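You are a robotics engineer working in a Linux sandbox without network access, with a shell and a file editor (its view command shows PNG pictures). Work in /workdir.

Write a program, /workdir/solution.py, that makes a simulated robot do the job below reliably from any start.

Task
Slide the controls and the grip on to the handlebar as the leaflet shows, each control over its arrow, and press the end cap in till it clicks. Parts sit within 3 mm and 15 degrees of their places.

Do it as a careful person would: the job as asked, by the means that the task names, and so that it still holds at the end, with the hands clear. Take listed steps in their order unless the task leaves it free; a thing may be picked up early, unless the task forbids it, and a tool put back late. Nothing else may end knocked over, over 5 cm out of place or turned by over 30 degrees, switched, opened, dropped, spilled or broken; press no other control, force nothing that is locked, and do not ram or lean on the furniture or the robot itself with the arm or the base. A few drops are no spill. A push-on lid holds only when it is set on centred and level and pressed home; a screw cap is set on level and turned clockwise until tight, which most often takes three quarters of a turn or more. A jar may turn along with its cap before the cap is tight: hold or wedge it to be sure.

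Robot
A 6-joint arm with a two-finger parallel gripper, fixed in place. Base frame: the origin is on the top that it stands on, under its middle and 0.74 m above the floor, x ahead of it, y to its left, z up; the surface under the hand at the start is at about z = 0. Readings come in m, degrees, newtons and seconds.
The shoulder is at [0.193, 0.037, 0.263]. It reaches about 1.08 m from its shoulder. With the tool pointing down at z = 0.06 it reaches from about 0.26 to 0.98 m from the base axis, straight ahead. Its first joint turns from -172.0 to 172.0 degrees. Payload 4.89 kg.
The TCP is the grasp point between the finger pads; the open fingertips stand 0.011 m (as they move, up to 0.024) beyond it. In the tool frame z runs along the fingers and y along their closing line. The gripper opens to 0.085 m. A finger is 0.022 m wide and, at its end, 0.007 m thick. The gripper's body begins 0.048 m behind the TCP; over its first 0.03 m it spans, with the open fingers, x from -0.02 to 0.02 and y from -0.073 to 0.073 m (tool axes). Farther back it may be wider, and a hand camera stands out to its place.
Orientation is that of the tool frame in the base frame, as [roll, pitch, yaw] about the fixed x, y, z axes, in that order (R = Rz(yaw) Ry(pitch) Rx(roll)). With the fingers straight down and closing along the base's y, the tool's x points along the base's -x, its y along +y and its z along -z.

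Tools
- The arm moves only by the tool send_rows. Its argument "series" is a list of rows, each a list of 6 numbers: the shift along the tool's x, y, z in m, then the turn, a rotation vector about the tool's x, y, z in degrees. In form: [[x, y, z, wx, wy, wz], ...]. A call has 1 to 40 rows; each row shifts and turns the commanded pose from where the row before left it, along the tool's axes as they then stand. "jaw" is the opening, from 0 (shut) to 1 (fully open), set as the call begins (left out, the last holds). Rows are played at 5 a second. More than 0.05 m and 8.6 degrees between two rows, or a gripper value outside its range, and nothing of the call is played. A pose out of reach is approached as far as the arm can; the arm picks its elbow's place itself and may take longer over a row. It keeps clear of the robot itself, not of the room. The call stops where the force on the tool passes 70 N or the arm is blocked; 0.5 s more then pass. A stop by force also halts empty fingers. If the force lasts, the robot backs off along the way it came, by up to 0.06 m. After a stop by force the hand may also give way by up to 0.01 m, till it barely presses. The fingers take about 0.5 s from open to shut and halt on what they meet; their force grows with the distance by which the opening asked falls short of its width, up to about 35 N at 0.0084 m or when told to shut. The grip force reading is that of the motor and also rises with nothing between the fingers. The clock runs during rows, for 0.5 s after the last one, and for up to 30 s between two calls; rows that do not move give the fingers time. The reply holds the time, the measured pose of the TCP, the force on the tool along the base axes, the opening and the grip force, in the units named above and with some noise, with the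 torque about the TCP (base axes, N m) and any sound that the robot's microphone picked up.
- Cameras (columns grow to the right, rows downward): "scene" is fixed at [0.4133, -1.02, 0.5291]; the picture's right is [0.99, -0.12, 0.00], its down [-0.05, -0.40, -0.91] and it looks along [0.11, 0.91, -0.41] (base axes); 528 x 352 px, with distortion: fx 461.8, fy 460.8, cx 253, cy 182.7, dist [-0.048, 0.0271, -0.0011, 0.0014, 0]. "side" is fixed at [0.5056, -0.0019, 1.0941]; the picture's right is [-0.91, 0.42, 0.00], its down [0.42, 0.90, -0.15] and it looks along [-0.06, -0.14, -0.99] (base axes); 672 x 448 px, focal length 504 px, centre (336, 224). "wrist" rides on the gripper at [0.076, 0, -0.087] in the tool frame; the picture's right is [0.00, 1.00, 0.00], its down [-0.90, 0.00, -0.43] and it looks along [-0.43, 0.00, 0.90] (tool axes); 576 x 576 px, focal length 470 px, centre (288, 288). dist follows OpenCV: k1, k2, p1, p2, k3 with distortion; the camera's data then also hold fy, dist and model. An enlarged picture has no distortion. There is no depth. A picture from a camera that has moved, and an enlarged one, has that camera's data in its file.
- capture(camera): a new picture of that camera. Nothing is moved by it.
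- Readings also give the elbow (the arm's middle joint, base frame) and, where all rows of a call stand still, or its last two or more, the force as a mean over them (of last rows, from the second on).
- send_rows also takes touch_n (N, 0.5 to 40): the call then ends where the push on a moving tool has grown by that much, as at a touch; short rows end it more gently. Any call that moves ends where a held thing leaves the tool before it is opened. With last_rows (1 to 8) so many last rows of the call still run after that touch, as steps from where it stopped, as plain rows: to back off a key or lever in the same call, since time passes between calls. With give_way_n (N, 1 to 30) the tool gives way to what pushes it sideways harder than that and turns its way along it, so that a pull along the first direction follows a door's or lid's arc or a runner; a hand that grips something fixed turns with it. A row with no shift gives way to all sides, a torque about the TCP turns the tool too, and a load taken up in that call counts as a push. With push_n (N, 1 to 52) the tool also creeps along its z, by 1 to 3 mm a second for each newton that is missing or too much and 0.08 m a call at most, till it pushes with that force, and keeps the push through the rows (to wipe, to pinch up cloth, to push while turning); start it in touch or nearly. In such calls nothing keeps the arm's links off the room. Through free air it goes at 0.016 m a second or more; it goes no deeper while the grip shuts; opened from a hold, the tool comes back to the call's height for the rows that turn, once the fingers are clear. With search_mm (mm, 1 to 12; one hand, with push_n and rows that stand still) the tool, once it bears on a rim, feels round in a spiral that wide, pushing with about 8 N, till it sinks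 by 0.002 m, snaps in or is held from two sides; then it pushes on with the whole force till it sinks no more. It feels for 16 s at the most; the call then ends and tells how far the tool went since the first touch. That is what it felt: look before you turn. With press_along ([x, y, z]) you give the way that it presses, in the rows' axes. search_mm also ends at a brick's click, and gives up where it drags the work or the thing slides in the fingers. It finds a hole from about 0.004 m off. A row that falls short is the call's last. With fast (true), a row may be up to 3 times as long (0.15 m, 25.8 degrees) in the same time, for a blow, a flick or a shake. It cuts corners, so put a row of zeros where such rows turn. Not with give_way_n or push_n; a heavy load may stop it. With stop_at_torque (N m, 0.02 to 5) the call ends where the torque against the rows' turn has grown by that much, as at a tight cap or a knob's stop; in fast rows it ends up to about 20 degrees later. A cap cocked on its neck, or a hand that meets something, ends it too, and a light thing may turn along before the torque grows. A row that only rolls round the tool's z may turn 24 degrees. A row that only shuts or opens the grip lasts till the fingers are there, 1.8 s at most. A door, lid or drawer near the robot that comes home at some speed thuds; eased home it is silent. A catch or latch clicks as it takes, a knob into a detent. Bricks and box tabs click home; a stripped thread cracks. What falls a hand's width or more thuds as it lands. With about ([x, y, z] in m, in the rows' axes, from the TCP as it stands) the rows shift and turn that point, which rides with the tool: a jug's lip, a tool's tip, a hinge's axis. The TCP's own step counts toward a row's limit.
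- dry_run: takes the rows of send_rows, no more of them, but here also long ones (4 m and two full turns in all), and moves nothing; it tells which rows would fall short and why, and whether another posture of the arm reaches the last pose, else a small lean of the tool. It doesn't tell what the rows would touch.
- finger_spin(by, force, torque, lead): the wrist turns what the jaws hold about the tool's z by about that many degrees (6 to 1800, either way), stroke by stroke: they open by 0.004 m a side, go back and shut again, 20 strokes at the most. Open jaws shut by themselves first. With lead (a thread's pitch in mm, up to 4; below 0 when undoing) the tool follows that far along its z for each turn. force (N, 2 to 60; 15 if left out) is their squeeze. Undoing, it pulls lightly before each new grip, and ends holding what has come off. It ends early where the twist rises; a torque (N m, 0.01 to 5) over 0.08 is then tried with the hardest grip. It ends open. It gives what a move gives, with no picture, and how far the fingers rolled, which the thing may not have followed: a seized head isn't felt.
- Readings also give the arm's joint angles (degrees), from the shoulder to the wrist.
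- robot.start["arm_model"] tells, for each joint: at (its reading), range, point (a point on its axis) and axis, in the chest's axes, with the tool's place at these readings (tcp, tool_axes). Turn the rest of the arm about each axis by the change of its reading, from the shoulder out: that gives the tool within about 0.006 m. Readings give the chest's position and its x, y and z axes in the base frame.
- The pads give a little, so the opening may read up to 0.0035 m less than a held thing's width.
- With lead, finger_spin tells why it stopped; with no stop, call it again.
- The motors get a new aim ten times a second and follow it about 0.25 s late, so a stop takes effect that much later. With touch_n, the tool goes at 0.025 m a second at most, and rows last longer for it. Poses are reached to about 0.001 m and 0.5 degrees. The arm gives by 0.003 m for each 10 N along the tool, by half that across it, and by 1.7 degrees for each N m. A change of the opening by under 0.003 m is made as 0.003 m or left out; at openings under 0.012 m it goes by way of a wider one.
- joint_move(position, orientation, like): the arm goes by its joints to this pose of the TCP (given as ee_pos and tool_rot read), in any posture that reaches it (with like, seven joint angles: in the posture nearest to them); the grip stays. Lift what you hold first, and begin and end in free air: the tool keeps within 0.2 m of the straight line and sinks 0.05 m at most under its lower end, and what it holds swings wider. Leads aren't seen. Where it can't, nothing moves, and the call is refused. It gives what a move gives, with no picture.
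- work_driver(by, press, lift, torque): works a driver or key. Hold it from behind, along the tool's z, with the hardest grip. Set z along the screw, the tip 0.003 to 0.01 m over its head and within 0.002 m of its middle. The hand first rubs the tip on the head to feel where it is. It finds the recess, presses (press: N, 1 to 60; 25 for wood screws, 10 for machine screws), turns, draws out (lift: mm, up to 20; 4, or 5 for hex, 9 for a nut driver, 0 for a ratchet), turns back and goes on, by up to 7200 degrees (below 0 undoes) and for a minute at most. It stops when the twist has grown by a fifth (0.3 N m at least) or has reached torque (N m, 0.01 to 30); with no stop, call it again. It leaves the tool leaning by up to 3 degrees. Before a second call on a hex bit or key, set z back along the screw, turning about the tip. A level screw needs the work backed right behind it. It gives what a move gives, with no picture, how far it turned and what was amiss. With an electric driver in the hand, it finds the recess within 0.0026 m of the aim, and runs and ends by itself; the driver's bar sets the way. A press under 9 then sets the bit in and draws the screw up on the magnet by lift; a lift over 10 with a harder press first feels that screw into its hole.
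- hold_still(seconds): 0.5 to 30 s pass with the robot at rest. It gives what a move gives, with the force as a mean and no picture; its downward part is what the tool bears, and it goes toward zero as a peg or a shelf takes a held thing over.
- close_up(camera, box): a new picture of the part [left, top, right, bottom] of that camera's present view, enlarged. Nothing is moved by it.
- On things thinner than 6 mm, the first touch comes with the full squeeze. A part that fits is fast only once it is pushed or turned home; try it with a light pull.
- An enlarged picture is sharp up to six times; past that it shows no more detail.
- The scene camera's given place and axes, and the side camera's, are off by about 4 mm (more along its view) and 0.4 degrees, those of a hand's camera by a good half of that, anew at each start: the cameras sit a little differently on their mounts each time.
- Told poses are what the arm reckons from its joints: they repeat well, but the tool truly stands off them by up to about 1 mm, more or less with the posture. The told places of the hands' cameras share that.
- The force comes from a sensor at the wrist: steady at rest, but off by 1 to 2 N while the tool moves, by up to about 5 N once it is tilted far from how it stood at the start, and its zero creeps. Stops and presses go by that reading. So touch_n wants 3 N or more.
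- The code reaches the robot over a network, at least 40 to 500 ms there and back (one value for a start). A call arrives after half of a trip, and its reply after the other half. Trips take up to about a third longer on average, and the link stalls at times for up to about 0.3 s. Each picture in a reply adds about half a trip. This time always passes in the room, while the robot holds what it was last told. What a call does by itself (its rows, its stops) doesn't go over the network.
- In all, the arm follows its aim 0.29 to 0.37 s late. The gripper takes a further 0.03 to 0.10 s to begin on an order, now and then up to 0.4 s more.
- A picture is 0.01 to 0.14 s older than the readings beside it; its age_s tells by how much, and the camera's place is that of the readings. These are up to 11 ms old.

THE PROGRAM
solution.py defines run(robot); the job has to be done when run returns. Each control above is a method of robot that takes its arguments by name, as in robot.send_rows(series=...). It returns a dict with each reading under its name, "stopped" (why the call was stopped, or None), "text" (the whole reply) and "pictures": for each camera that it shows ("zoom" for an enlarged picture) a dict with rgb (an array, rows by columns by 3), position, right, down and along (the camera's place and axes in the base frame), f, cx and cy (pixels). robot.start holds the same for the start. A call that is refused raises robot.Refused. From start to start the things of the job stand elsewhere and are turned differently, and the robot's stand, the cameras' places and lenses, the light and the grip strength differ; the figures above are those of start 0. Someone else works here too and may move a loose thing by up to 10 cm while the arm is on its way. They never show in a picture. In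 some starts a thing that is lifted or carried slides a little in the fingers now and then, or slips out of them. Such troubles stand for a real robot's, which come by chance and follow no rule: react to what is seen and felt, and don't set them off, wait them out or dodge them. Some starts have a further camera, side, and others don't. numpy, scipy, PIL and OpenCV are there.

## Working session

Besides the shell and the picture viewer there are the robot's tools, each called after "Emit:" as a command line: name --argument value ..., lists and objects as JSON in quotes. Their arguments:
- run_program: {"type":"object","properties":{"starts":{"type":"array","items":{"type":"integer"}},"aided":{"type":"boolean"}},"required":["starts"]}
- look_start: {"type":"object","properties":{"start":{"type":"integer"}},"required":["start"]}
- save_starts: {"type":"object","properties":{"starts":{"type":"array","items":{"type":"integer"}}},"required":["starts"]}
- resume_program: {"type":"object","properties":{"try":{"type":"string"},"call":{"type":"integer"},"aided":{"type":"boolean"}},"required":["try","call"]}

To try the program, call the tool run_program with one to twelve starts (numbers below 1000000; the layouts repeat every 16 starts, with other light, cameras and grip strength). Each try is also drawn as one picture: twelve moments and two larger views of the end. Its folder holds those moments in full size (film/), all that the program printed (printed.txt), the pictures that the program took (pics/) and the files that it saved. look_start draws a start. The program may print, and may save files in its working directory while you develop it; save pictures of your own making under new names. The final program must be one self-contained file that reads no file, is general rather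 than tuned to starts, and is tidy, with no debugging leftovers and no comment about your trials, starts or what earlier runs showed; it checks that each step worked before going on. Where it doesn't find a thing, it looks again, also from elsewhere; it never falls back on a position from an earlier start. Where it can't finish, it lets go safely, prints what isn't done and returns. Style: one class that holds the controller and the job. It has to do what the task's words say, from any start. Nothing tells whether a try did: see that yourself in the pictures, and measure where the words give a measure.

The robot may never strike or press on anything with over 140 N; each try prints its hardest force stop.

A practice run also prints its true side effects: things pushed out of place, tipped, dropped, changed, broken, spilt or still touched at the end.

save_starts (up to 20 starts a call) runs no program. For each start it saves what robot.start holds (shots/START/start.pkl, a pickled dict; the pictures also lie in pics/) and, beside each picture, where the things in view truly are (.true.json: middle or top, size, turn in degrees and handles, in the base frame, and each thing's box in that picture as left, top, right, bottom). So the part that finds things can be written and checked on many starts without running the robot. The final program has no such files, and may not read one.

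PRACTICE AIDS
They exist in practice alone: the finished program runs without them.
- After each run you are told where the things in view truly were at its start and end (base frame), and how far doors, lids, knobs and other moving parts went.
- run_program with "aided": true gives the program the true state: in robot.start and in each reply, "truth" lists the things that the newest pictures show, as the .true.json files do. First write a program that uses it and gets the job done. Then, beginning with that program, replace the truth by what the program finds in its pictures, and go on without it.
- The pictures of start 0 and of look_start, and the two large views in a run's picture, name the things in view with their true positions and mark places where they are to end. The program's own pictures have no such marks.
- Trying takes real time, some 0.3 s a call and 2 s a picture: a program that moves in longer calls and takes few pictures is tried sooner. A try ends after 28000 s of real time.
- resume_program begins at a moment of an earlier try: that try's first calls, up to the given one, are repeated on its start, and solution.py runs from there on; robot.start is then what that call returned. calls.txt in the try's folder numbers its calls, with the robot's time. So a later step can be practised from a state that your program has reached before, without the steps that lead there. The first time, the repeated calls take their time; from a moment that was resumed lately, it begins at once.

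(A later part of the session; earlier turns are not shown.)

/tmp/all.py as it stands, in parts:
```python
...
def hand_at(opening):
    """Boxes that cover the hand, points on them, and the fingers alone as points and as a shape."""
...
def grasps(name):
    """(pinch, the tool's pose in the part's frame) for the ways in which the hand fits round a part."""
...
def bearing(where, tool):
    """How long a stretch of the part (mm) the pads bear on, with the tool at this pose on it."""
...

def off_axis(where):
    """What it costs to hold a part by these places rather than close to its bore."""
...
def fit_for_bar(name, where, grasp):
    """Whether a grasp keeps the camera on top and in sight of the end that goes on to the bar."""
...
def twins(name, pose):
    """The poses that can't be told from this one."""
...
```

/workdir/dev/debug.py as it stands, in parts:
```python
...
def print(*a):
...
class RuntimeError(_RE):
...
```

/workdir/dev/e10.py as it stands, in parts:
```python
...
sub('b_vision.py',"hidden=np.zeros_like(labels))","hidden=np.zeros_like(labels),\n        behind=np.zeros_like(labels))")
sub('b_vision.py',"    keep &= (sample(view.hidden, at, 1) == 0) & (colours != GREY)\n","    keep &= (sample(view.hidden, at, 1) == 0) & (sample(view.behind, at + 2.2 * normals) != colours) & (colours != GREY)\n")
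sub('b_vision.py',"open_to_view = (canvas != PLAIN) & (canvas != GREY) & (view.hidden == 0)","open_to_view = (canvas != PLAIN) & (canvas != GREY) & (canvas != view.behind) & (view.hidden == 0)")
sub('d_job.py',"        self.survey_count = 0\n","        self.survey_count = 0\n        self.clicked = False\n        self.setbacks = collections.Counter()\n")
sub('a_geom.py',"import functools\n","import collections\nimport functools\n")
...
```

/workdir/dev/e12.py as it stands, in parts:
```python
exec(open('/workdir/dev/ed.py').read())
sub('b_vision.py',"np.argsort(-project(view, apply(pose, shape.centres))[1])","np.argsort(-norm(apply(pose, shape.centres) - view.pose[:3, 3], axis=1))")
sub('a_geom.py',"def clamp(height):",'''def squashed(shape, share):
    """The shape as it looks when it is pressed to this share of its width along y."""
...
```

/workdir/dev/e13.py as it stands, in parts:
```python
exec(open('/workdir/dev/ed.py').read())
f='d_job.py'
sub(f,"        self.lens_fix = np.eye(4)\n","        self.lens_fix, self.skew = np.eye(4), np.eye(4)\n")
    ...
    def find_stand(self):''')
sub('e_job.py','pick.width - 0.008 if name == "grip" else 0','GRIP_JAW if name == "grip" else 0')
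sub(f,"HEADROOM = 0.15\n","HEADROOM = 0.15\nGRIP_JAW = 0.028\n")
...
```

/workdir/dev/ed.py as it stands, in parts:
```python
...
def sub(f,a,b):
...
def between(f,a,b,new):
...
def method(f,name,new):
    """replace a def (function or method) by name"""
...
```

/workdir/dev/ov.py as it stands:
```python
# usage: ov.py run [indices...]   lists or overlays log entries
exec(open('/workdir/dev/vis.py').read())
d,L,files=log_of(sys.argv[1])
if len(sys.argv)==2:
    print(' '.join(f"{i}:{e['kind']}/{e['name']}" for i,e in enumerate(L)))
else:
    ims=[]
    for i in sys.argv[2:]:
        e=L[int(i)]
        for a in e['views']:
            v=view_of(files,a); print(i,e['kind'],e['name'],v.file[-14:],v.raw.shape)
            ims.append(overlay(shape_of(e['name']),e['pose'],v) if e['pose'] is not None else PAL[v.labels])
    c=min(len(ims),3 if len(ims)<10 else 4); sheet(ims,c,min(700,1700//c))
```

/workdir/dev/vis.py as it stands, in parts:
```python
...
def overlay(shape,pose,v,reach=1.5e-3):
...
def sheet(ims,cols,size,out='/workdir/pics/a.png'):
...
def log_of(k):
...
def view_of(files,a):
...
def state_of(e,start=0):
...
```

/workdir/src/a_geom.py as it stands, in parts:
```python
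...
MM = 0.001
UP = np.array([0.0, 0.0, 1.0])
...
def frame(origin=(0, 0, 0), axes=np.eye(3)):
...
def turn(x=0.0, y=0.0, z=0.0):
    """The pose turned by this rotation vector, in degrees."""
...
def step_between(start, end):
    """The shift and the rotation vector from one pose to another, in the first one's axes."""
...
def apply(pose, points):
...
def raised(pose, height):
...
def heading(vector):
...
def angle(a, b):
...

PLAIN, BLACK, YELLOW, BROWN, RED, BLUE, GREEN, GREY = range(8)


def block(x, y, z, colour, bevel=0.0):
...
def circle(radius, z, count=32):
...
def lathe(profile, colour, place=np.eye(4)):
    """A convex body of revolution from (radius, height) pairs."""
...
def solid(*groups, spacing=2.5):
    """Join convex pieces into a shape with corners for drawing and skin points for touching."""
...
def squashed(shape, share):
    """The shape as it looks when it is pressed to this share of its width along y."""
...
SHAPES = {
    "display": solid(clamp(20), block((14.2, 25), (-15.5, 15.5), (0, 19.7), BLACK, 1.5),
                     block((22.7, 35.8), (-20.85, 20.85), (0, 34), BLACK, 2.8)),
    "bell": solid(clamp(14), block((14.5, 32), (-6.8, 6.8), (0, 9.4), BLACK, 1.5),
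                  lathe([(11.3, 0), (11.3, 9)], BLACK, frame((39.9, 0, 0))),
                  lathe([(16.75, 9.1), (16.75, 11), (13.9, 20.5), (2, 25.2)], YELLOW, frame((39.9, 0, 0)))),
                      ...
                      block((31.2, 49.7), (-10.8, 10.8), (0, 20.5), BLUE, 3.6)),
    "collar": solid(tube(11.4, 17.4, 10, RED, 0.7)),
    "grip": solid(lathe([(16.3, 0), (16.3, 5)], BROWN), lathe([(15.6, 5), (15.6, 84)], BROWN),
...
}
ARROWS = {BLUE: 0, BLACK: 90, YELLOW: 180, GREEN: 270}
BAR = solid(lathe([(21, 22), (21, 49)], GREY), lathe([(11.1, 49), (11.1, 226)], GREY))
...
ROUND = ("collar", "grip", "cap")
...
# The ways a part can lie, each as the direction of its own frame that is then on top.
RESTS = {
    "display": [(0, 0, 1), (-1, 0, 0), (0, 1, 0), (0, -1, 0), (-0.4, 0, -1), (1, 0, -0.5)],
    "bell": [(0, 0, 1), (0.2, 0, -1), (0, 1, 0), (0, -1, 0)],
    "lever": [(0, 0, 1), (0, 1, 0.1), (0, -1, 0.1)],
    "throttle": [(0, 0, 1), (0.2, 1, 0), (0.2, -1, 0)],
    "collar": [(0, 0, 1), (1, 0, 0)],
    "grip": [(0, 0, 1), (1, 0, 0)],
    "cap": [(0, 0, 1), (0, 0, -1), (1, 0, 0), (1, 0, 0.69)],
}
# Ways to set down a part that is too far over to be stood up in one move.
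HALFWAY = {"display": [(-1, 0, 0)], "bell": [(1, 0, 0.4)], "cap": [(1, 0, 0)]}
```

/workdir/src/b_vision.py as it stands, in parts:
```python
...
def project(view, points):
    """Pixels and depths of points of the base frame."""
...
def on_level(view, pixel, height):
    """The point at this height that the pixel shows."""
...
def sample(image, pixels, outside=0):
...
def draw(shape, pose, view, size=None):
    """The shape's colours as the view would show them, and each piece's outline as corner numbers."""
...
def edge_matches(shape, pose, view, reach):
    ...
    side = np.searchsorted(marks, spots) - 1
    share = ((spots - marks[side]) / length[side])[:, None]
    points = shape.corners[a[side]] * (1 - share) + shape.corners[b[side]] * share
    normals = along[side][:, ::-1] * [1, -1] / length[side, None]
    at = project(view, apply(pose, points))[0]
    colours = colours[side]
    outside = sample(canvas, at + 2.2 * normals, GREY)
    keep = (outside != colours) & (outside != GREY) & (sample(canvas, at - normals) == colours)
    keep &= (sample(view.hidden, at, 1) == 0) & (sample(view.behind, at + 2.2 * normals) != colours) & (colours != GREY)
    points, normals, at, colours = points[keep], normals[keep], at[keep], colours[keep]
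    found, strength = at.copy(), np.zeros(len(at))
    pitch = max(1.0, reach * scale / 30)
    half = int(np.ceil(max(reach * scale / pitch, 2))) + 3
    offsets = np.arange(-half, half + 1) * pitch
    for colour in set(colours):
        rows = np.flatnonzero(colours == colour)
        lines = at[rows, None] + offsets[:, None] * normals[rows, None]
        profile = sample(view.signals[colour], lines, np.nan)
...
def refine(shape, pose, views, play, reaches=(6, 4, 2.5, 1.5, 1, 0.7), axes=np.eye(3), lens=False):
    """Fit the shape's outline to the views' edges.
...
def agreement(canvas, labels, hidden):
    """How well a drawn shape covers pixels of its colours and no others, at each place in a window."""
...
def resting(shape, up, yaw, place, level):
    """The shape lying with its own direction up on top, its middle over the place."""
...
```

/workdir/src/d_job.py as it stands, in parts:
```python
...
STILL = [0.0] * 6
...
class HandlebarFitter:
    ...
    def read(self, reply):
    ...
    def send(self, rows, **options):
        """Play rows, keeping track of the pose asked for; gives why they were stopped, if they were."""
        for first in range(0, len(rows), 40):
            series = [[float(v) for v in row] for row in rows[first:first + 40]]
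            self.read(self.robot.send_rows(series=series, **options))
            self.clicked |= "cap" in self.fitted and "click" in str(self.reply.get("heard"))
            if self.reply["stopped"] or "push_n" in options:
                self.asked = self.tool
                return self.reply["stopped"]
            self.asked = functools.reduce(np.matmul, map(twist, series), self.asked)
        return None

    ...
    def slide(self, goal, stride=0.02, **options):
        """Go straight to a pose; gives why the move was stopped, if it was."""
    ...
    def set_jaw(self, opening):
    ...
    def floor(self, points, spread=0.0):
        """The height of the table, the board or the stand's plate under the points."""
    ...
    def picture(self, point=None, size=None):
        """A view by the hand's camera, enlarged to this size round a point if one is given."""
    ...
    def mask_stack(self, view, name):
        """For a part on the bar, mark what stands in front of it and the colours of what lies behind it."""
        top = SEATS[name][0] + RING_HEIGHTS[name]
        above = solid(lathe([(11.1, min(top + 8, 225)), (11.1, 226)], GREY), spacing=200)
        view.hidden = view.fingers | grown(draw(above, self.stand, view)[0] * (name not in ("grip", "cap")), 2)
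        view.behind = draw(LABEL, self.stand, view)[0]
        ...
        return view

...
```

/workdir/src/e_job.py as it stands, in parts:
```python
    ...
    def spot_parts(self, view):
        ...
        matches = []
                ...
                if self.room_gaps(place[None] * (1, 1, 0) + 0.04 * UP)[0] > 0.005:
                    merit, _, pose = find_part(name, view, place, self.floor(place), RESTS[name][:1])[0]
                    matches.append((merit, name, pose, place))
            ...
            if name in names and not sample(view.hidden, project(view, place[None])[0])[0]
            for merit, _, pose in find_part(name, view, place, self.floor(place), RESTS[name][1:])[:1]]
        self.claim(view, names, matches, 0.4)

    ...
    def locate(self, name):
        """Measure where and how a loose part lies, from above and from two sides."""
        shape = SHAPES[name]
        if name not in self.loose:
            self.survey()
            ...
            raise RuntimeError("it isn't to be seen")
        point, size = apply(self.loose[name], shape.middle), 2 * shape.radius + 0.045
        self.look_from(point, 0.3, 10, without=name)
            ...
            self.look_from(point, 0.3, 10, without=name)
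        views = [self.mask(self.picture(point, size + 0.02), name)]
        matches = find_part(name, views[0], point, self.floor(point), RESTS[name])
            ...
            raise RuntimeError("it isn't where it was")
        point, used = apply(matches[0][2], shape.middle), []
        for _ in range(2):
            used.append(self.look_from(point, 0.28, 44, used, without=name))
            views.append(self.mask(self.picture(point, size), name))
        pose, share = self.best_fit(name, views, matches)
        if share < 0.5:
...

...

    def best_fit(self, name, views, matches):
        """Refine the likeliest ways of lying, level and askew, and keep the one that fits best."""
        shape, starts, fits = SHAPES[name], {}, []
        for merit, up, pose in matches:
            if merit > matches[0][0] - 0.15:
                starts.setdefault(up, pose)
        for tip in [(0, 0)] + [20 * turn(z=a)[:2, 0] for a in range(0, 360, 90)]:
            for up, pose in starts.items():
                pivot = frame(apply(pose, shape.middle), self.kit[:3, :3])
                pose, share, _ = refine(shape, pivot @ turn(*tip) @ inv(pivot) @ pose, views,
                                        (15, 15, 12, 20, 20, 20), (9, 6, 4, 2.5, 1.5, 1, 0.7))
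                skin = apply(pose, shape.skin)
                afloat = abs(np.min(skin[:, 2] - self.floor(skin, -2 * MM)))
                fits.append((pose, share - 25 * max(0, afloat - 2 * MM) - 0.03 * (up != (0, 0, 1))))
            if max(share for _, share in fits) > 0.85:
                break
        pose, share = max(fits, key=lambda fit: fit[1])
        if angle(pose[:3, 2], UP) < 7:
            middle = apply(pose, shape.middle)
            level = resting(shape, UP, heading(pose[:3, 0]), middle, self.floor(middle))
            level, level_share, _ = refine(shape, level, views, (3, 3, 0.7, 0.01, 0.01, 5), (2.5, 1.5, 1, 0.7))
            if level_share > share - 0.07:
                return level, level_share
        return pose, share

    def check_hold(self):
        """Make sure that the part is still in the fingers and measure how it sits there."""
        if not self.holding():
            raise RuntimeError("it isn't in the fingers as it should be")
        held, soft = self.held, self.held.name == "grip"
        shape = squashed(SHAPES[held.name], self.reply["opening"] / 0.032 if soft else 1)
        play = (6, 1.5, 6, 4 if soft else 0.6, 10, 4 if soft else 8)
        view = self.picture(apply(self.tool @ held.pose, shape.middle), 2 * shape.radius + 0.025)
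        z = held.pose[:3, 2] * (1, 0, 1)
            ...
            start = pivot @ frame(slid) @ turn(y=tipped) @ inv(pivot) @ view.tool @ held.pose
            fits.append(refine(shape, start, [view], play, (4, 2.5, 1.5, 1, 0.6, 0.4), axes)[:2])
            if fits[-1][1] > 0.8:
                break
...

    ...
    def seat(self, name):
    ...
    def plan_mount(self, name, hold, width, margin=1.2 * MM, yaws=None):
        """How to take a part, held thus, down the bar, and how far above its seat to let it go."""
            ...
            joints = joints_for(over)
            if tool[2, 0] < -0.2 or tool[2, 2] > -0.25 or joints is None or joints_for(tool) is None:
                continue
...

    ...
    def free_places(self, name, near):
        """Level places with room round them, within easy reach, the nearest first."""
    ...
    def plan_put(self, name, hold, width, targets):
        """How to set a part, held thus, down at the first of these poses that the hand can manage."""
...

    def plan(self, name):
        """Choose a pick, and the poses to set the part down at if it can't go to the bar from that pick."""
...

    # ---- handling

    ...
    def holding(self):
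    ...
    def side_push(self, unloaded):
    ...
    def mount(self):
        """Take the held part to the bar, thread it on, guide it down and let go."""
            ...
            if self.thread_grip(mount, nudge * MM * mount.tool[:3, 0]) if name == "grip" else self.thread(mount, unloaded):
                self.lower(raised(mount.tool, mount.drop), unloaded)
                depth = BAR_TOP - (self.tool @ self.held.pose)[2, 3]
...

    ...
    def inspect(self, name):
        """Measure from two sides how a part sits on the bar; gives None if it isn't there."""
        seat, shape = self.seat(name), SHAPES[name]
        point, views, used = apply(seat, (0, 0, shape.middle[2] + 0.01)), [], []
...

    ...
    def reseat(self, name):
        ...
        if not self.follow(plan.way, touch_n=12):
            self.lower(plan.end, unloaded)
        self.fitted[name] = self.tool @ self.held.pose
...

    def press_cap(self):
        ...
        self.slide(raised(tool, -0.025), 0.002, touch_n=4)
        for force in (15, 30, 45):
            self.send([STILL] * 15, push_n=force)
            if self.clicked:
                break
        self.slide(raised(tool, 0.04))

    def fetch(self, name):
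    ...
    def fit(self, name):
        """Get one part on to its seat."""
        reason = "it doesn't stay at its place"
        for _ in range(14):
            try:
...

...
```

View /workdir/pics/a.png

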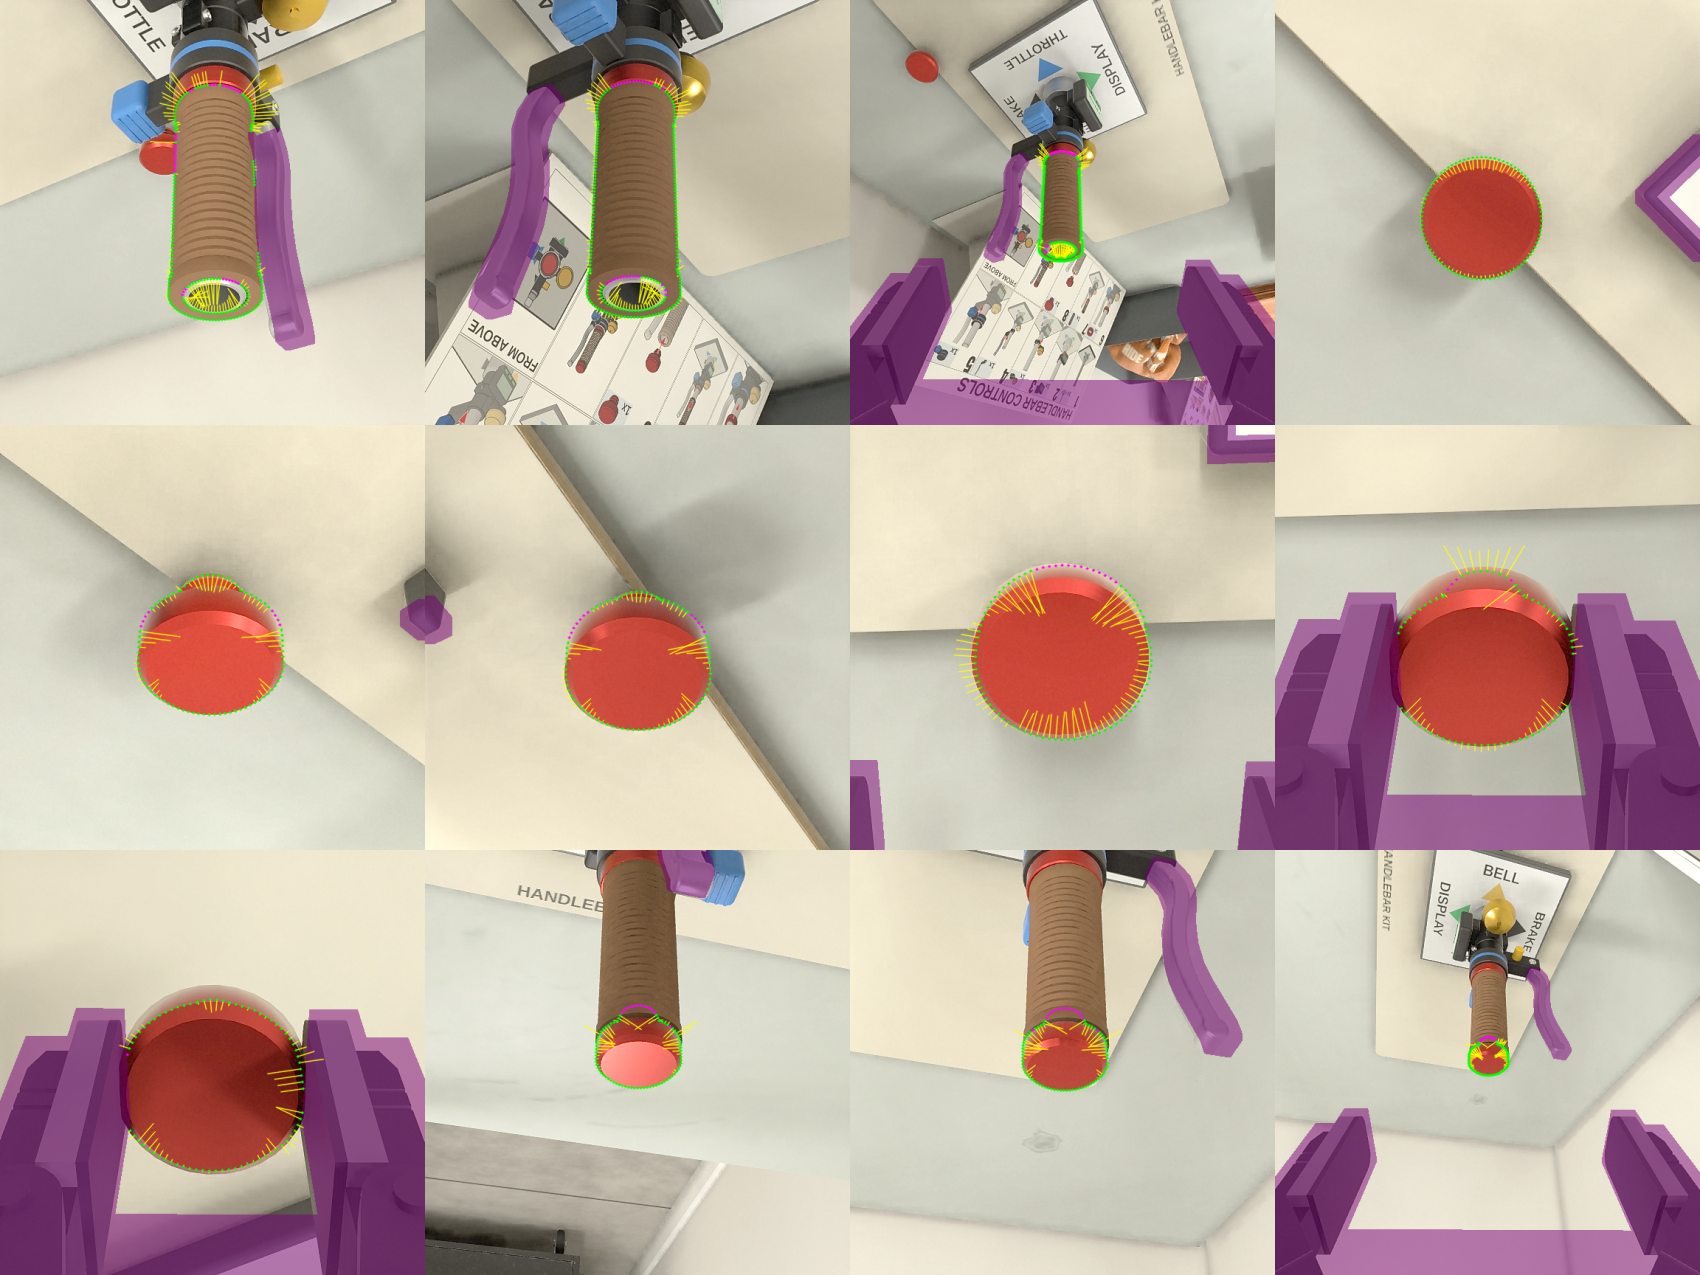

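```bash
cd /workdir && grep -h "HOLD c" runs/01[5-9]*/full.txt runs/02*/full.txt | sed -e 's/change.*shares//' | cut -c1-220; python3 dev/ov.py /workdir/runs/025_start3 41 42 43 45 46 38
```

```text
  HOLD collar  [0.92] in tool [-12.1, -1.0, 21.9] axis -0.1 [720.0, -72.2, 51.6] yaw -31.8 up [-2.8, -0.1] tilt 2.8 TRUE [721.0, -71.0] z[50.0, 60.0] yaw -142.0 tilt 0
  HOLD collar  [0.72, 0.92] in tool [-12.0, -1.1, 21.5] axis 0.2 [568.7, -209.4, 245.8] yaw -77.3 up [1.1, -0.2] tilt 1.1 TRUE [570.0, -209.0] z[243.0, 255.0] yaw 175.0 tilt 3
  HOLD collar  [0.84] in tool [-12.4, 1.9, 24.9] axis -0.0 [543.2, -326.6, 58.6] yaw 32.5 up [-4.2, 0.1] tilt 4.2 TRUE [546.0, -328.0] z[59.0, 69.0] yaw 73.0 tilt 0
  HOLD collar  [0.86] in tool [-12.5, 1.9, 25.1] axis -0.0 [476.3, -300.1, 245.8] yaw 30.8 up [-0.6, 0.0] tilt 0.6 TRUE [478.0, -302.0] z[244.0, 258.0] yaw 70.0 tilt 4
  HOLD collar  [0.82] in tool [-10.9, 0.9, 25.2] axis 0.2 [337.5, -598.9, 59.9] yaw 152.1 up [-3.9, 0.0] tilt 3.9 TRUE [337.0, -598.0] z[60.0, 70.0] yaw 133.0 tilt 0
  HOLD collar  [0.82] in tool [-11.2, 0.9, 25.5] axis 0.4 [308.9, -501.5, 246.0] yaw -88.5 up [-0.2, -0.2] tilt 0.3 TRUE [308.0, -502.0] z[244.0, 257.0] yaw -109.0 tilt 4
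  HOLD collar  [0.86] in tool [-10.5, 0.9, 24.1] axis -0.2 [417.1, 65.3, 60.3] yaw 119.0 up [-3.5, 0.2] tilt 3.5 TRUE [418.0, 66.0] z[59.0, 69.0] yaw 152.0 tilt 0
  HOLD collar  [0.73, 0.84] in tool [-10.7, 0.9, 24.1] axis -0.4 [549.6, -94.7, 245.3] yaw -42.8 up [0.5, 0.3] tilt 0.6 TRUE [549.0, -96.0] z[243.0, 256.0] yaw -11.0 tilt 4
  HOLD collar  [0.8, 0.82] in tool [-11.4, 0.9, 23.7] axis -0.5 [548.8, -95.6, 245.3] yaw -43.6 up [6.3, 0.2] tilt 6.3 TRUE [548.0, -96.0] z[241.0, 259.0] yaw -13.0 tilt 9
  HOLD collar  [0.93] in tool [-13.1, -0.6, 23.6] axis -0.1 [337.1, -598.6, 59.3] yaw 149.4 up [-3.1, -0.0] tilt 3.1 TRUE [337.0, -599.0] z[58.0, 69.0] yaw 133.0 tilt 0
  HOLD collar  [0.72, 0.85] in tool [-13.2, -0.6, 23.4] axis 0.1 [288.6, -476.9, 246.1] yaw -149.8 up [0.8, 0.0] tilt 0.8 TRUE [289.0, -477.0] z[244.0, 256.0] yaw -166.0 tilt 3
  HOLD cap  [0.74, 0.73, 0.72, 0.73, 0.73, 0.0, 0.76, 0.39, 0.79] in tool [1.2, -0.6, 39.3] axis 0.4 [441.1, -561.0, 57.8] yaw -2.0 up [-15.3, -0.6] tilt 15.3 TRUE [442.0, -560.0] z[59.0, 83.0] yaw 18.0 tilt 1
  HOLD cap  [0.88] in tool [-4.1, -0.7, 42.2] axis -0.2 [265.4, -610.0, 55.2] yaw 65.3 up [-11.8, 0.4] tilt 11.8 TRUE [265.0, -610.0] z[58.0, 83.0] yaw 17.0 tilt 1
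  HOLD cap  [0.83] in tool [-3.2, -0.6, 41.3] axis -0.4 [373.1, -459.1, 246.7] yaw -59.9 up [-1.0, 0.3] tilt 1.1 TRUE [372.0, -457.0] z[245.0, 277.0] yaw -107.0 tilt 12
41 locate collar s/237_zoom.png (576, 576, 3)
41 locate collar s/239_zoom.png (576, 576, 3)
41 locate collar s/242_zoom.png (576, 576, 3)
42 near collar s/245_zoom.png (576, 576, 3)
43 hold collar s/250_zoom.png (576, 576, 3)
45 hold collar s/254_zoom.png (576, 576, 3)
46 seat collar s/269_zoom.png (576, 576, 3)
46 seat collar s/271_zoom.png (576, 576, 3)
46 seat collar /272_wrist.png (576, 576, 3)
38 seat throttle s/232_zoom.png (576, 576, 3)
38 seat throttle s/234_zoom.png (576, 576, 3)
```

View /workdir/pics/a.png

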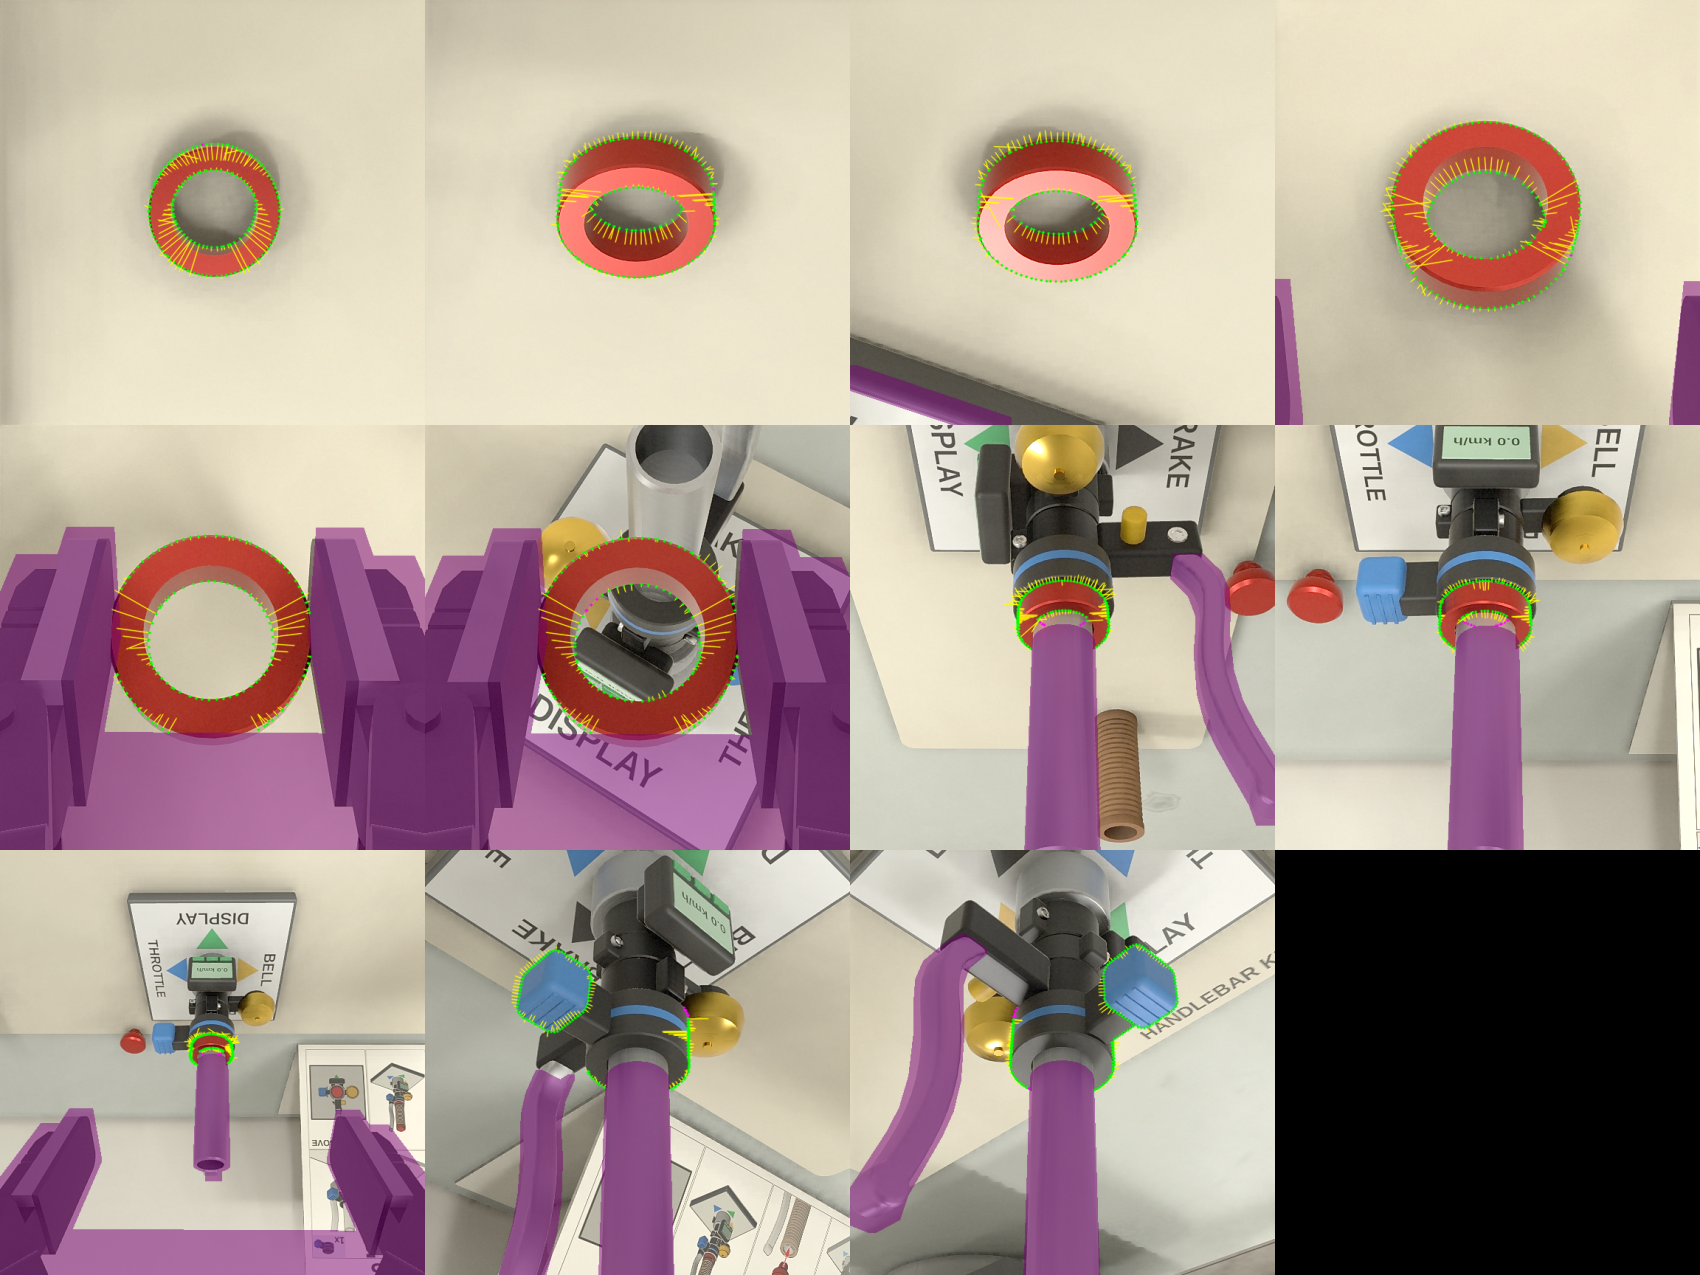

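```bash
cd /workdir && cat > /tmp/e.py <<'E'
exec(open('/workdir/dev/ed.py').read())
sub('a_geom.py','ARROWS = {','''# The polished walls of the red parts mirror what is round them, so close views go by their faces alone.
FACES = {
    **SHAPES,
    "collar": solid(tube(11.4, 17.2, 0.1, RED), tube(11.4, 17.4, 9.2, GREY, 0.4), tube(11.4, 17.2, 0.1, RED, 9.9)),
    "cap": solid(lathe([(7, 0), (8.3, 3), (8.3, 14)], RED), lathe([(15.95, 14), (15.95, 14.1)], RED),
                 lathe([(15.95, 14.1), (15.95, 21.8)], GREY), lathe([(15.95, 21.8), (14, 24)], RED)),
}
ARROWS = {''')
method('a_geom.py','tube','''
def tube(inner, outer, height, colour, base=0.0, bevel=0.0):
    wall = [(inner, 0), (inner, height), (outer, bevel), (outer, height - bevel), (outer - bevel, 0),
            (outer - bevel, height)]
    rims = np.array([circle(r, base + z) for r, z in wall])
    return [(rims[:, k:k + 2].reshape(-1, 3), colour) for k in range(rims.shape[1] - 1)]
''')
sub('a_geom.py','tube(11.4, 17.4, 10, RED, 0.7)','tube(11.4, 17.4, 10, RED, bevel=0.7)')
between('a_geom.py','RESTS = {','# Ways to set down','''RESTS = {
    "display": [(0, 0, 1), (-1, 0, 0), (0.2, 1, 0), (0.2, -1, 0), (0.33, 0, -1), (1, 0, 0)],
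    "bell": [(0, 0, 1), (0.17, 0, -1), (0, 1, -0.27), (0, -1, -0.27), (-0.1, 1, 0.6), (-0.1, -1, 0.6)],
    "lever": [(0, 0, 1), (-0.1, 1, 0), (0, -1, -0.13), (-0.42, -1, 0), (-1, 0, 0.15), (1, 0, -0.73)],
    "throttle": [(0, 0, 1), (0, 0, -1), (-0.17, 1, 0), (-0.17, -1, 0), (-1, 0, 0)],
    "collar": [(0, 0, 1), (1, 0, 0)],
    "grip": [(0, 0, 1), (1, 0, 0)],
    "cap": [(0, 0, 1), (0, 0, -1), (1, 0, 0), (1, 0, 0.67)],
}
''')
between('a_geom.py','HALFWAY = {',None,'''HALFWAY = {"display": [(-1, 0, 0)], "bell": [(1, 0, 0.4)], "lever": [(-0.1, 1, 0)], "throttle": [(1, 0, 0.4)],
           "cap": [(1, 0, 0)]}
''')
sub('a_geom.py','GREEN, GREY = range(8)\n','GREEN, GREY = range(8)\nFAMILY = np.array([PLAIN, BLACK, RED, RED, RED, BLUE, GREEN, GREY])\n')
sub('b_vision.py','''    keep &= (sample(view.hidden, at, 1) == 0) & (sample(view.behind, at + 2.2 * normals) != colours) & (colours != GREY)
''','''    keep &= (sample(view.hidden, at, 1) == 0) & (colours != GREY)
    keep &= FAMILY[sample(view.behind, at + 2.2 * normals)] != FAMILY[colours]
''')
method('b_vision.py','find_part','''
def best_near(shape, pose, view, slack):
    """Slide the shape, by about slack mm at most, to where it agrees best with the view: (merit, pose)."""
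    middle = apply(pose, shape.middle)
    pixel, depth = project(view, middle)
    shrink, span = depth / view.f / (1.1 * MM), int(shape.radius / MM) + 12
    reach = np.arange(-span - slack, span + slack + 1) / shrink
    window = pixel + np.dstack(np.meshgrid(reach, reach))
    small = SimpleNamespace(pose=view.pose, f=view.f * shrink, centre=(view.centre - pixel) * shrink + span)
    canvas = draw(shape, pose, small, (2 * span + 1,) * 2)[0]
    _, merit, _, at = cv2.minMaxLoc(agreement(canvas, sample(view.labels, window), sample(view.hidden, window, 1)))
    return merit, frame(on_level(view, pixel + (np.array(at) - slack) / shrink, middle[2]) - middle) @ pose


def find_part(name, view, place, level, rests):
    """Try the part in these ways of lying near a place: (merit, pose), best first."""
    shape, found = SHAPES[name], []
    for up in rests:
        height = apply(resting(shape, up, 0, place, level), shape.middle)[2]
        middle = on_level(view, project(view, place)[0], height)
        found += [best_near(shape, resting(shape, up, yaw, middle, level), view, 28)
                  for yaw in range(0, 360, 360 if name in ROUND and not any(up[:2]) else 15)]
    return sorted(found, key=lambda match: -match[0])
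''')
sub('e_job.py','merit, _, pose = find_part(','merit, pose = find_part(')
sub('e_job.py','for merit, _, pose in find_part(','for merit, pose in find_part(')
sub('e_job.py','point, used = apply(matches[0][2], shape.middle), []','point, used = apply(matches[0][1], shape.middle), []')
sub('e_job.py','2 * shape.radius + 0.045','2 * shape.radius + 0.065')
sub('e_job.py','self.picture(point, size + 0.02)','self.picture(point, size)')
method('e_job.py','best_fit','''
    def best_fit(self, name, views, matches):
        """Refine the ways of lying that all views agree with best, level and askew, and keep the best fit."""
        shape, starts, fits = SHAPES[name], [], []
        ranked = sorted(((merit + sum(best_near(shape, pose, view, 10)[0] for view in views[1:]), pose)
                         for merit, pose in matches if merit > matches[0][0] - 0.3), key=lambda match: -match[0])
        for merit, pose in ranked:
            apart = [angle(pose[:3, 2], other[:3, 2]) if name in ROUND else norm(step_between(pose, other)[3:])
                     for other in starts]
            if merit > ranked[0][0] - 0.35 and len(starts) < 5 and min(apart, default=180) > 28:
                starts.append(pose)
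        for tip in [(0, 0)] + [20 * turn(z=a)[:2, 0] for a in range(0, 360, 90)]:
            for pose in starts:
                pivot = frame(apply(pose, shape.middle), self.kit[:3, :3])
                pose, share, _ = refine(shape, pivot @ turn(*tip) @ inv(pivot) @ pose, views,
                                        (15, 15, 12, 20, 20, 20), (9, 6, 4, 2.5, 1.5, 1, 0.7))
                skin = apply(pose, shape.skin)
                afloat = abs(np.min(skin[:, 2] - self.floor(skin, -2 * MM)))
                fits.append((pose, share - 25 * max(0, afloat - 2 * MM) - 0.03 * (pose[2, 2] < 0.85)))
            if max(share for _, share in fits) > 0.85:
                break
        pose, share = max(fits, key=lambda fit: fit[1])
        if angle(pose[:3, 2], UP) < 7:
            middle = apply(pose, shape.middle)
            level = resting(shape, UP, heading(pose[:3, 0]), middle, self.floor(middle))
            level, level_share, _ = refine(shape, level, views, (3, 3, 0.7, 0.01, 0.01, 5), (2.5, 1.5, 1, 0.7))
            if level_share > share - 0.07:
                return level, level_share
        return pose, share
''')
sub('e_job.py','''        shape = squashed(SHAPES[held.name], self.reply["opening"] / 0.032 if soft else 1)
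        play = (6, 1.5, 6, 4 if soft else 0.6, 10, 4 if soft else 8)
''','''        shape = squashed(FACES[held.name], self.reply["opening"] / 0.032 if soft else 1)
        play = (6, 1.5, 6) + ((4, 10, 4) if soft else (0.6, 1, 1) if held.name in ROUND else (0.6, 10, 8))
''')
sub('e_job.py','''            fits.append(refine(shape, start, [view], play, (4, 2.5, 1.5, 1, 0.6, 0.4), axes)[:2])
''','''            pose, share, _ = refine(shape, start, [view], play, (4, 2.5, 1.5, 1, 0.6, 0.4), axes)
            fits.append((pose, share - 0.12 * (held.name in ROUND and tipped != 0)))
''')
sub('e_job.py','''        shape = SHAPES[name]
        self.set_jaw(pick.opening)''','''        shape = FACES[name]
        self.set_jaw(pick.opening)''')
sub('e_job.py','seat, shape = self.seat(name), SHAPES[name]','seat, shape = self.seat(name), FACES[name] if name == "cap" else SHAPES[name]')
sub('d_job.py','(name not in ("grip", "cap"))','(name != "cap")')
sub('e_job.py','if tool[2, 0] < -0.2 or tool[2, 2] > -0.25 or joints is None','if tool[2, 0] < -0.35 or tool[2, 2] > -0.25 or joints is None')
between('e_job.py','    def plan(self, name):','    # ---- handling','''    def plan_move(self, name, pose, targets):
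        """A pick from which the part, lying at this pose, can be set down at one of the targets, or None."""
        costs = {}
        for number, (where, grasp) in enumerate(grasps(name) if targets else []):
            tool = targets[0] @ grasp
            lowest = apply(tool, hand_at(round(where.width + 0.01, 3)).points)[:, 2].min()
            if tool[2, 2] < -0.35 and lowest > apply(targets[0], SHAPES[name].corners)[:, 2].min() - 0.003:
                costs[number] = off_axis(where)
        picks = itertools.islice(self.picks(name, pose, costs), 60)
        return next((pick for pick in picks if self.plan_put(name, pick.hold, pick.width, targets)), None)

    def plan(self, name):
        """Choose a pick, and the poses to set the part down at if it can't go to the bar from that pick."""
        pose, shape = self.loose[name], SHAPES[name]
        mounts = {number: self.plan_mount(name, inv(grasp), where.width, 5.5 * MM)
                  for number, (where, grasp) in enumerate(grasps(name))
                  if fit_for_bar(name, where, grasp)}
        costs = {number: mount.cost + off_axis(grasps(name)[number][0]) for number, mount in mounts.items() if mount}
        if not costs:
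            raise RuntimeError("the hand can't take it down the bar")
        ideal = min(cost - min(bearing(*grasps(name)[number]), 20) for number, cost in costs.items())
        direct = next(self.picks(name, pose, costs), None)
        if direct and direct.cost < ideal + 8:
            return direct, None
        places = self.free_places(name, pose[:3, 3])
        upright = []
        for place, yaw in itertools.product(places, range(0, 360, 360 if name in ROUND else 20)):
            target = resting(shape, UP, yaw, place, place[2])
            then = next(self.picks(name, target, costs), None)
            if then and (direct is None or then.cost < direct.cost - 5):
                upright += [(then.cost + 0.01 * len(upright), twin) for twin in twins(name, target) if twin[2, 2] > 0]
        upright = [target for _, target in sorted(upright, key=lambda pair: pair[0])]
        pick = self.plan_move(name, pose, upright)
        if pick or direct:
            return (pick, upright) if pick else (direct, None)
        present = min(RESTS[name], key=lambda up: angle(up, twins(name, pose)[0][2, :3]))
        for up in [up for up in HALFWAY.get(name, []) if angle(up, UP) < angle(present, UP) - 25] + [present]:
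            targets = [resting(shape, up, yaw, place, place[2]) for place in places[:2] for yaw in range(0, 360, 30)]
            if self.plan_move(name, pose, targets):
                handy = [target for target in targets if up in RESTS[name]
                         and (next(self.picks(name, target, costs), None) or self.plan_move(name, target, upright))]
                return self.plan_move(name, pose, handy) or self.plan_move(name, pose, targets), handy + targets
        raise RuntimeError("the hand can't get at it")

''')
method('e_job.py','lower','''
    def lower(self, level, unloaded):
        """Guide the held part down the bar till the tool is at this level, giving way where the bar pushes it."""
        stops = 0
        while self.holding() and stops < 5 and (left := self.asked[2, 3] - level) > 0.0005:
            start = frame(np.clip(self.side_push(unloaded) / 7000, -MM, MM)) @ self.asked
            if left > 0.006:
                stopped = self.slide(raised(start, -min(left - 0.004, 0.025)), 0.003, touch_n=5)
            else:
                stopped = self.slide(raised(start, -left), 0.001, touch_n=4)
            stuck = stopped and start[2, 3] - self.tool[2, 3] < 0.005
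            stops = stops + 1 + 2 * (left < 0.006) if stuck else 0
''')
sub('e_job.py','self.lower(raised(mount.tool, mount.drop), unloaded)','self.lower(mount.tool[2, 3] + mount.drop, unloaded)')
sub('e_job.py','self.lower(plan.end, unloaded)','self.lower(plan.end[2, 3], unloaded)')
sub('e_job.py','''        for force in (15, 30, 45):
            self.send([STILL] * 15, push_n=force)
            if self.clicked:
                break
        self.slide(raised(tool, 0.04))
''','''        for force in (16, 26, 38):
            self.send([STILL] * 12, push_n=force)
            if self.clicked:
                break
        self.slide(raised(self.asked, 0.05))
        self.asked = self.tool
''')
sub('d_job.py','''            self.clicked |= "cap" in self.fitted and "click" in str(self.reply.get("heard"))
''','''            self.clicked |= "cap" in self.fitted and any(word in str(self.reply.get("heard")) for word in ("click", "snap"))
''')
sub('e_job.py','for _ in range(14):','for _ in range(24):')
E
python3 /tmp/e.py && cat > dev/t21.py <<'E'
# re-run locate fits on logged views: t21.py run idx...
exec(open('/workdir/dev/vis.py').read())
d,L,files=log_of(sys.argv[1]); ims=[]
idx=[int(i) for i in sys.argv[2:]] or [i for i,e in enumerate(L) if e['kind']=='locate']
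for i in idx:
    e=L[i]; h=state_of(e); n=e['name']; V=[view_of(files,a) for a in e['views']]; t=time.time()
    pt=on_level(V[0],np.array([288,288]),0.03)
    m=find_part(n,V[0],pt,h.floor(pt),RESTS[n]); pose,share=h.best_fit(n,V,m)
    print(i,n,f'merit {m[0][0]:.2f} share {share:.2f} (was {e["share"]:.2f})',np.round(pose[:3,3]*1000,1),'up',np.round(pose[2,:3],2),'moved',np.round(norm(step_between(pose,e['pose'])[:3])*1000,1),f'{time.time()-t:.1f}s')
    if sys.argv[2:]: ims+=[overlay(SHAPES[n],pose,v) for v in V]
if ims: sheet(ims,3 if len(ims)<10 else 6,min(560,1700//(3 if len(ims)<10 else 6)))
E
python3 dev/t21.py /workdir/runs/025_start0;python3 dev/t21.py /workdir/runs/025_start3
```

```text
5 display merit 0.85 share 0.65 (was 0.65) [335.3 -15.6   9. ] up [0. 0. 1.] moved 0.0 1.2s
9 display merit 0.82 share 0.83 (was 0.83) [ 421.9 -297.1   -0. ] up [-0. -0.  1.] moved 0.0 1.2s
14 display merit 0.90 share 0.86 (was 0.32) [ 435.9 -287.    36.4] up [-1. -0. -0.] moved 19.2 0.7s
18 display merit 0.84 share 0.83 (was 0.34) [ 435.9 -287.1   36.7] up [-1. -0. -0.] moved 18.1 1.5s
23 display merit 0.85 share 0.81 (was 0.33) [ 435.9 -287.    36.5] up [-1. -0. -0.] moved 17.8 1.5s
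27 display merit 0.87 share 0.89 (was 0.39) [ 435.8 -286.9   36.5] up [-1.   -0.   -0.01] moved 18.3 0.7s
31 display merit 0.84 share 0.82 (was 0.82) [ 435.8 -286.9   36.6] up [-1. -0. -0.] moved 0.0 1.5s
35 display merit 0.81 share 0.82 (was 0.82) [ 4.285e+02 -3.010e+02  2.000e-01] up [-0.  0.  1.] moved 0.0 1.2s
42 display merit 0.82 share 0.81 (was 0.81) [ 4.283e+02 -3.054e+02  3.000e-01] up [-0.  0.  1.] moved 0.0 1.2s
50 bell merit 0.82 share 0.80 (was 0.80) [ 599.5 -373.7    9.2] up [-0. -0.  1.] moved 0.0 0.7s
58 lever merit 0.82 share 0.71 (was 0.71) [393.4  52.6   9.3] up [ 0. -0.  1.] moved 0.0 0.7s
62 lever merit 0.75 share 0.66 (was 0.68) [437.6  11.    8.5] up [-0.  0.  1.] moved 0.1 1.0s
71 lever merit 0.84 share 0.85 (was 0.15) [460.  -87.9  65.8] up [-0.98 -0.17  0.09] moved 41.4 1.0s
81 lever merit 0.78 share 0.85 (was 0.18) [460.  -88.2  65.6] up [-0.98 -0.17  0.09] moved 50.4 1.0s
88 lever merit 0.77 share 0.78 (was 0.16) [460.  -87.8  66. ] up [-0.98 -0.17  0.08] moved 48.7 1.6s
95 lever merit 0.84 share 0.86 (was 0.15) [460.  -88.1  65.7] up [-0.98 -0.17  0.09] moved 41.5 0.9s
105 lever merit 0.79 share 0.83 (was 0.17) [460.  -88.   65.8] up [-0.98 -0.17  0.09] moved 50.4 1.7s
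112 lever merit 0.77 share 0.81 (was 0.17) [460.1 -88.   66. ] up [-0.98 -0.17  0.08] moved 49.6 1.7s
119 lever merit 0.83 share 0.86 (was 0.16) [460.2 -88.   65.8] up [-0.98 -0.17  0.09] moved 41.9 0.9s
129 lever merit 0.76 share 0.85 (was 0.17) [460.1 -88.   65.8] up [-0.98 -0.17  0.09] moved 50.6 1.6s
136 lever merit 0.85 share 0.84 (was 0.20) [460.1 -87.8  66. ] up [-0.98 -0.17  0.08] moved 43.3 1.6s
143 lever merit 0.84 share 0.80 (was 0.15) [459.9 -88.   65.9] up [-0.98 -0.17  0.09] moved 40.2 1.6s
153 lever merit 0.78 share 0.82 (was 0.19) [460.1 -88.1  65.8] up [-0.98 -0.17  0.09] moved 50.5 1.6s
160 lever merit 0.84 share 0.82 (was 0.19) [460.  -88.   65.8] up [-0.98 -0.17  0.09] moved 44.3 1.5s
5 display merit 0.81 share 0.66 (was 0.66) [ 293.5 -310.9    9.1] up [-0.  0.  1.] moved 0.0 1.3s
9 display merit 0.88 share 0.68 (was 0.67) [ 1.389e+02 -4.944e+02  3.000e-01] up [0. 0. 1.] moved 0.0 1.2s
17 bell merit 0.80 share 0.64 (was 0.64) [ 1.750e+02 -3.221e+02 -1.000e-01] up [-0.  0.  1.] moved 0.0 0.7s
25 lever merit 0.90 share 0.80 (was 0.80) [ 332.7 -229.9    9.1] up [0. 0. 1.] moved 0.0 0.6s
33 throttle merit 0.88 share 0.74 (was 0.74) [ 234.9 -686.     9.5] up [-0.  0.  1.] moved 0.0 1.4s
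41 collar merit 0.81 share 0.83 (was 0.82) [ 336.  -598.9    9.9] up [-0.  0.  1.] moved 0.0 0.1s
49 grip merit 0.83 share 0.91 (was 0.91) [ 374.1 -727.2    9.4] up [-0. -0.  1.] moved 0.0 0.1s
57 cap merit 0.98 share 0.76 (was 0.76) [ 442.1 -560.1    9.5] up [0. 0. 1.] moved 0.0 0.7s
62 cap merit 0.99 share 0.83 (was 0.77) [ 265.4 -609.9    9.2] up [ 0.02 -0.    1.  ] moved 0.4 0.7s
```

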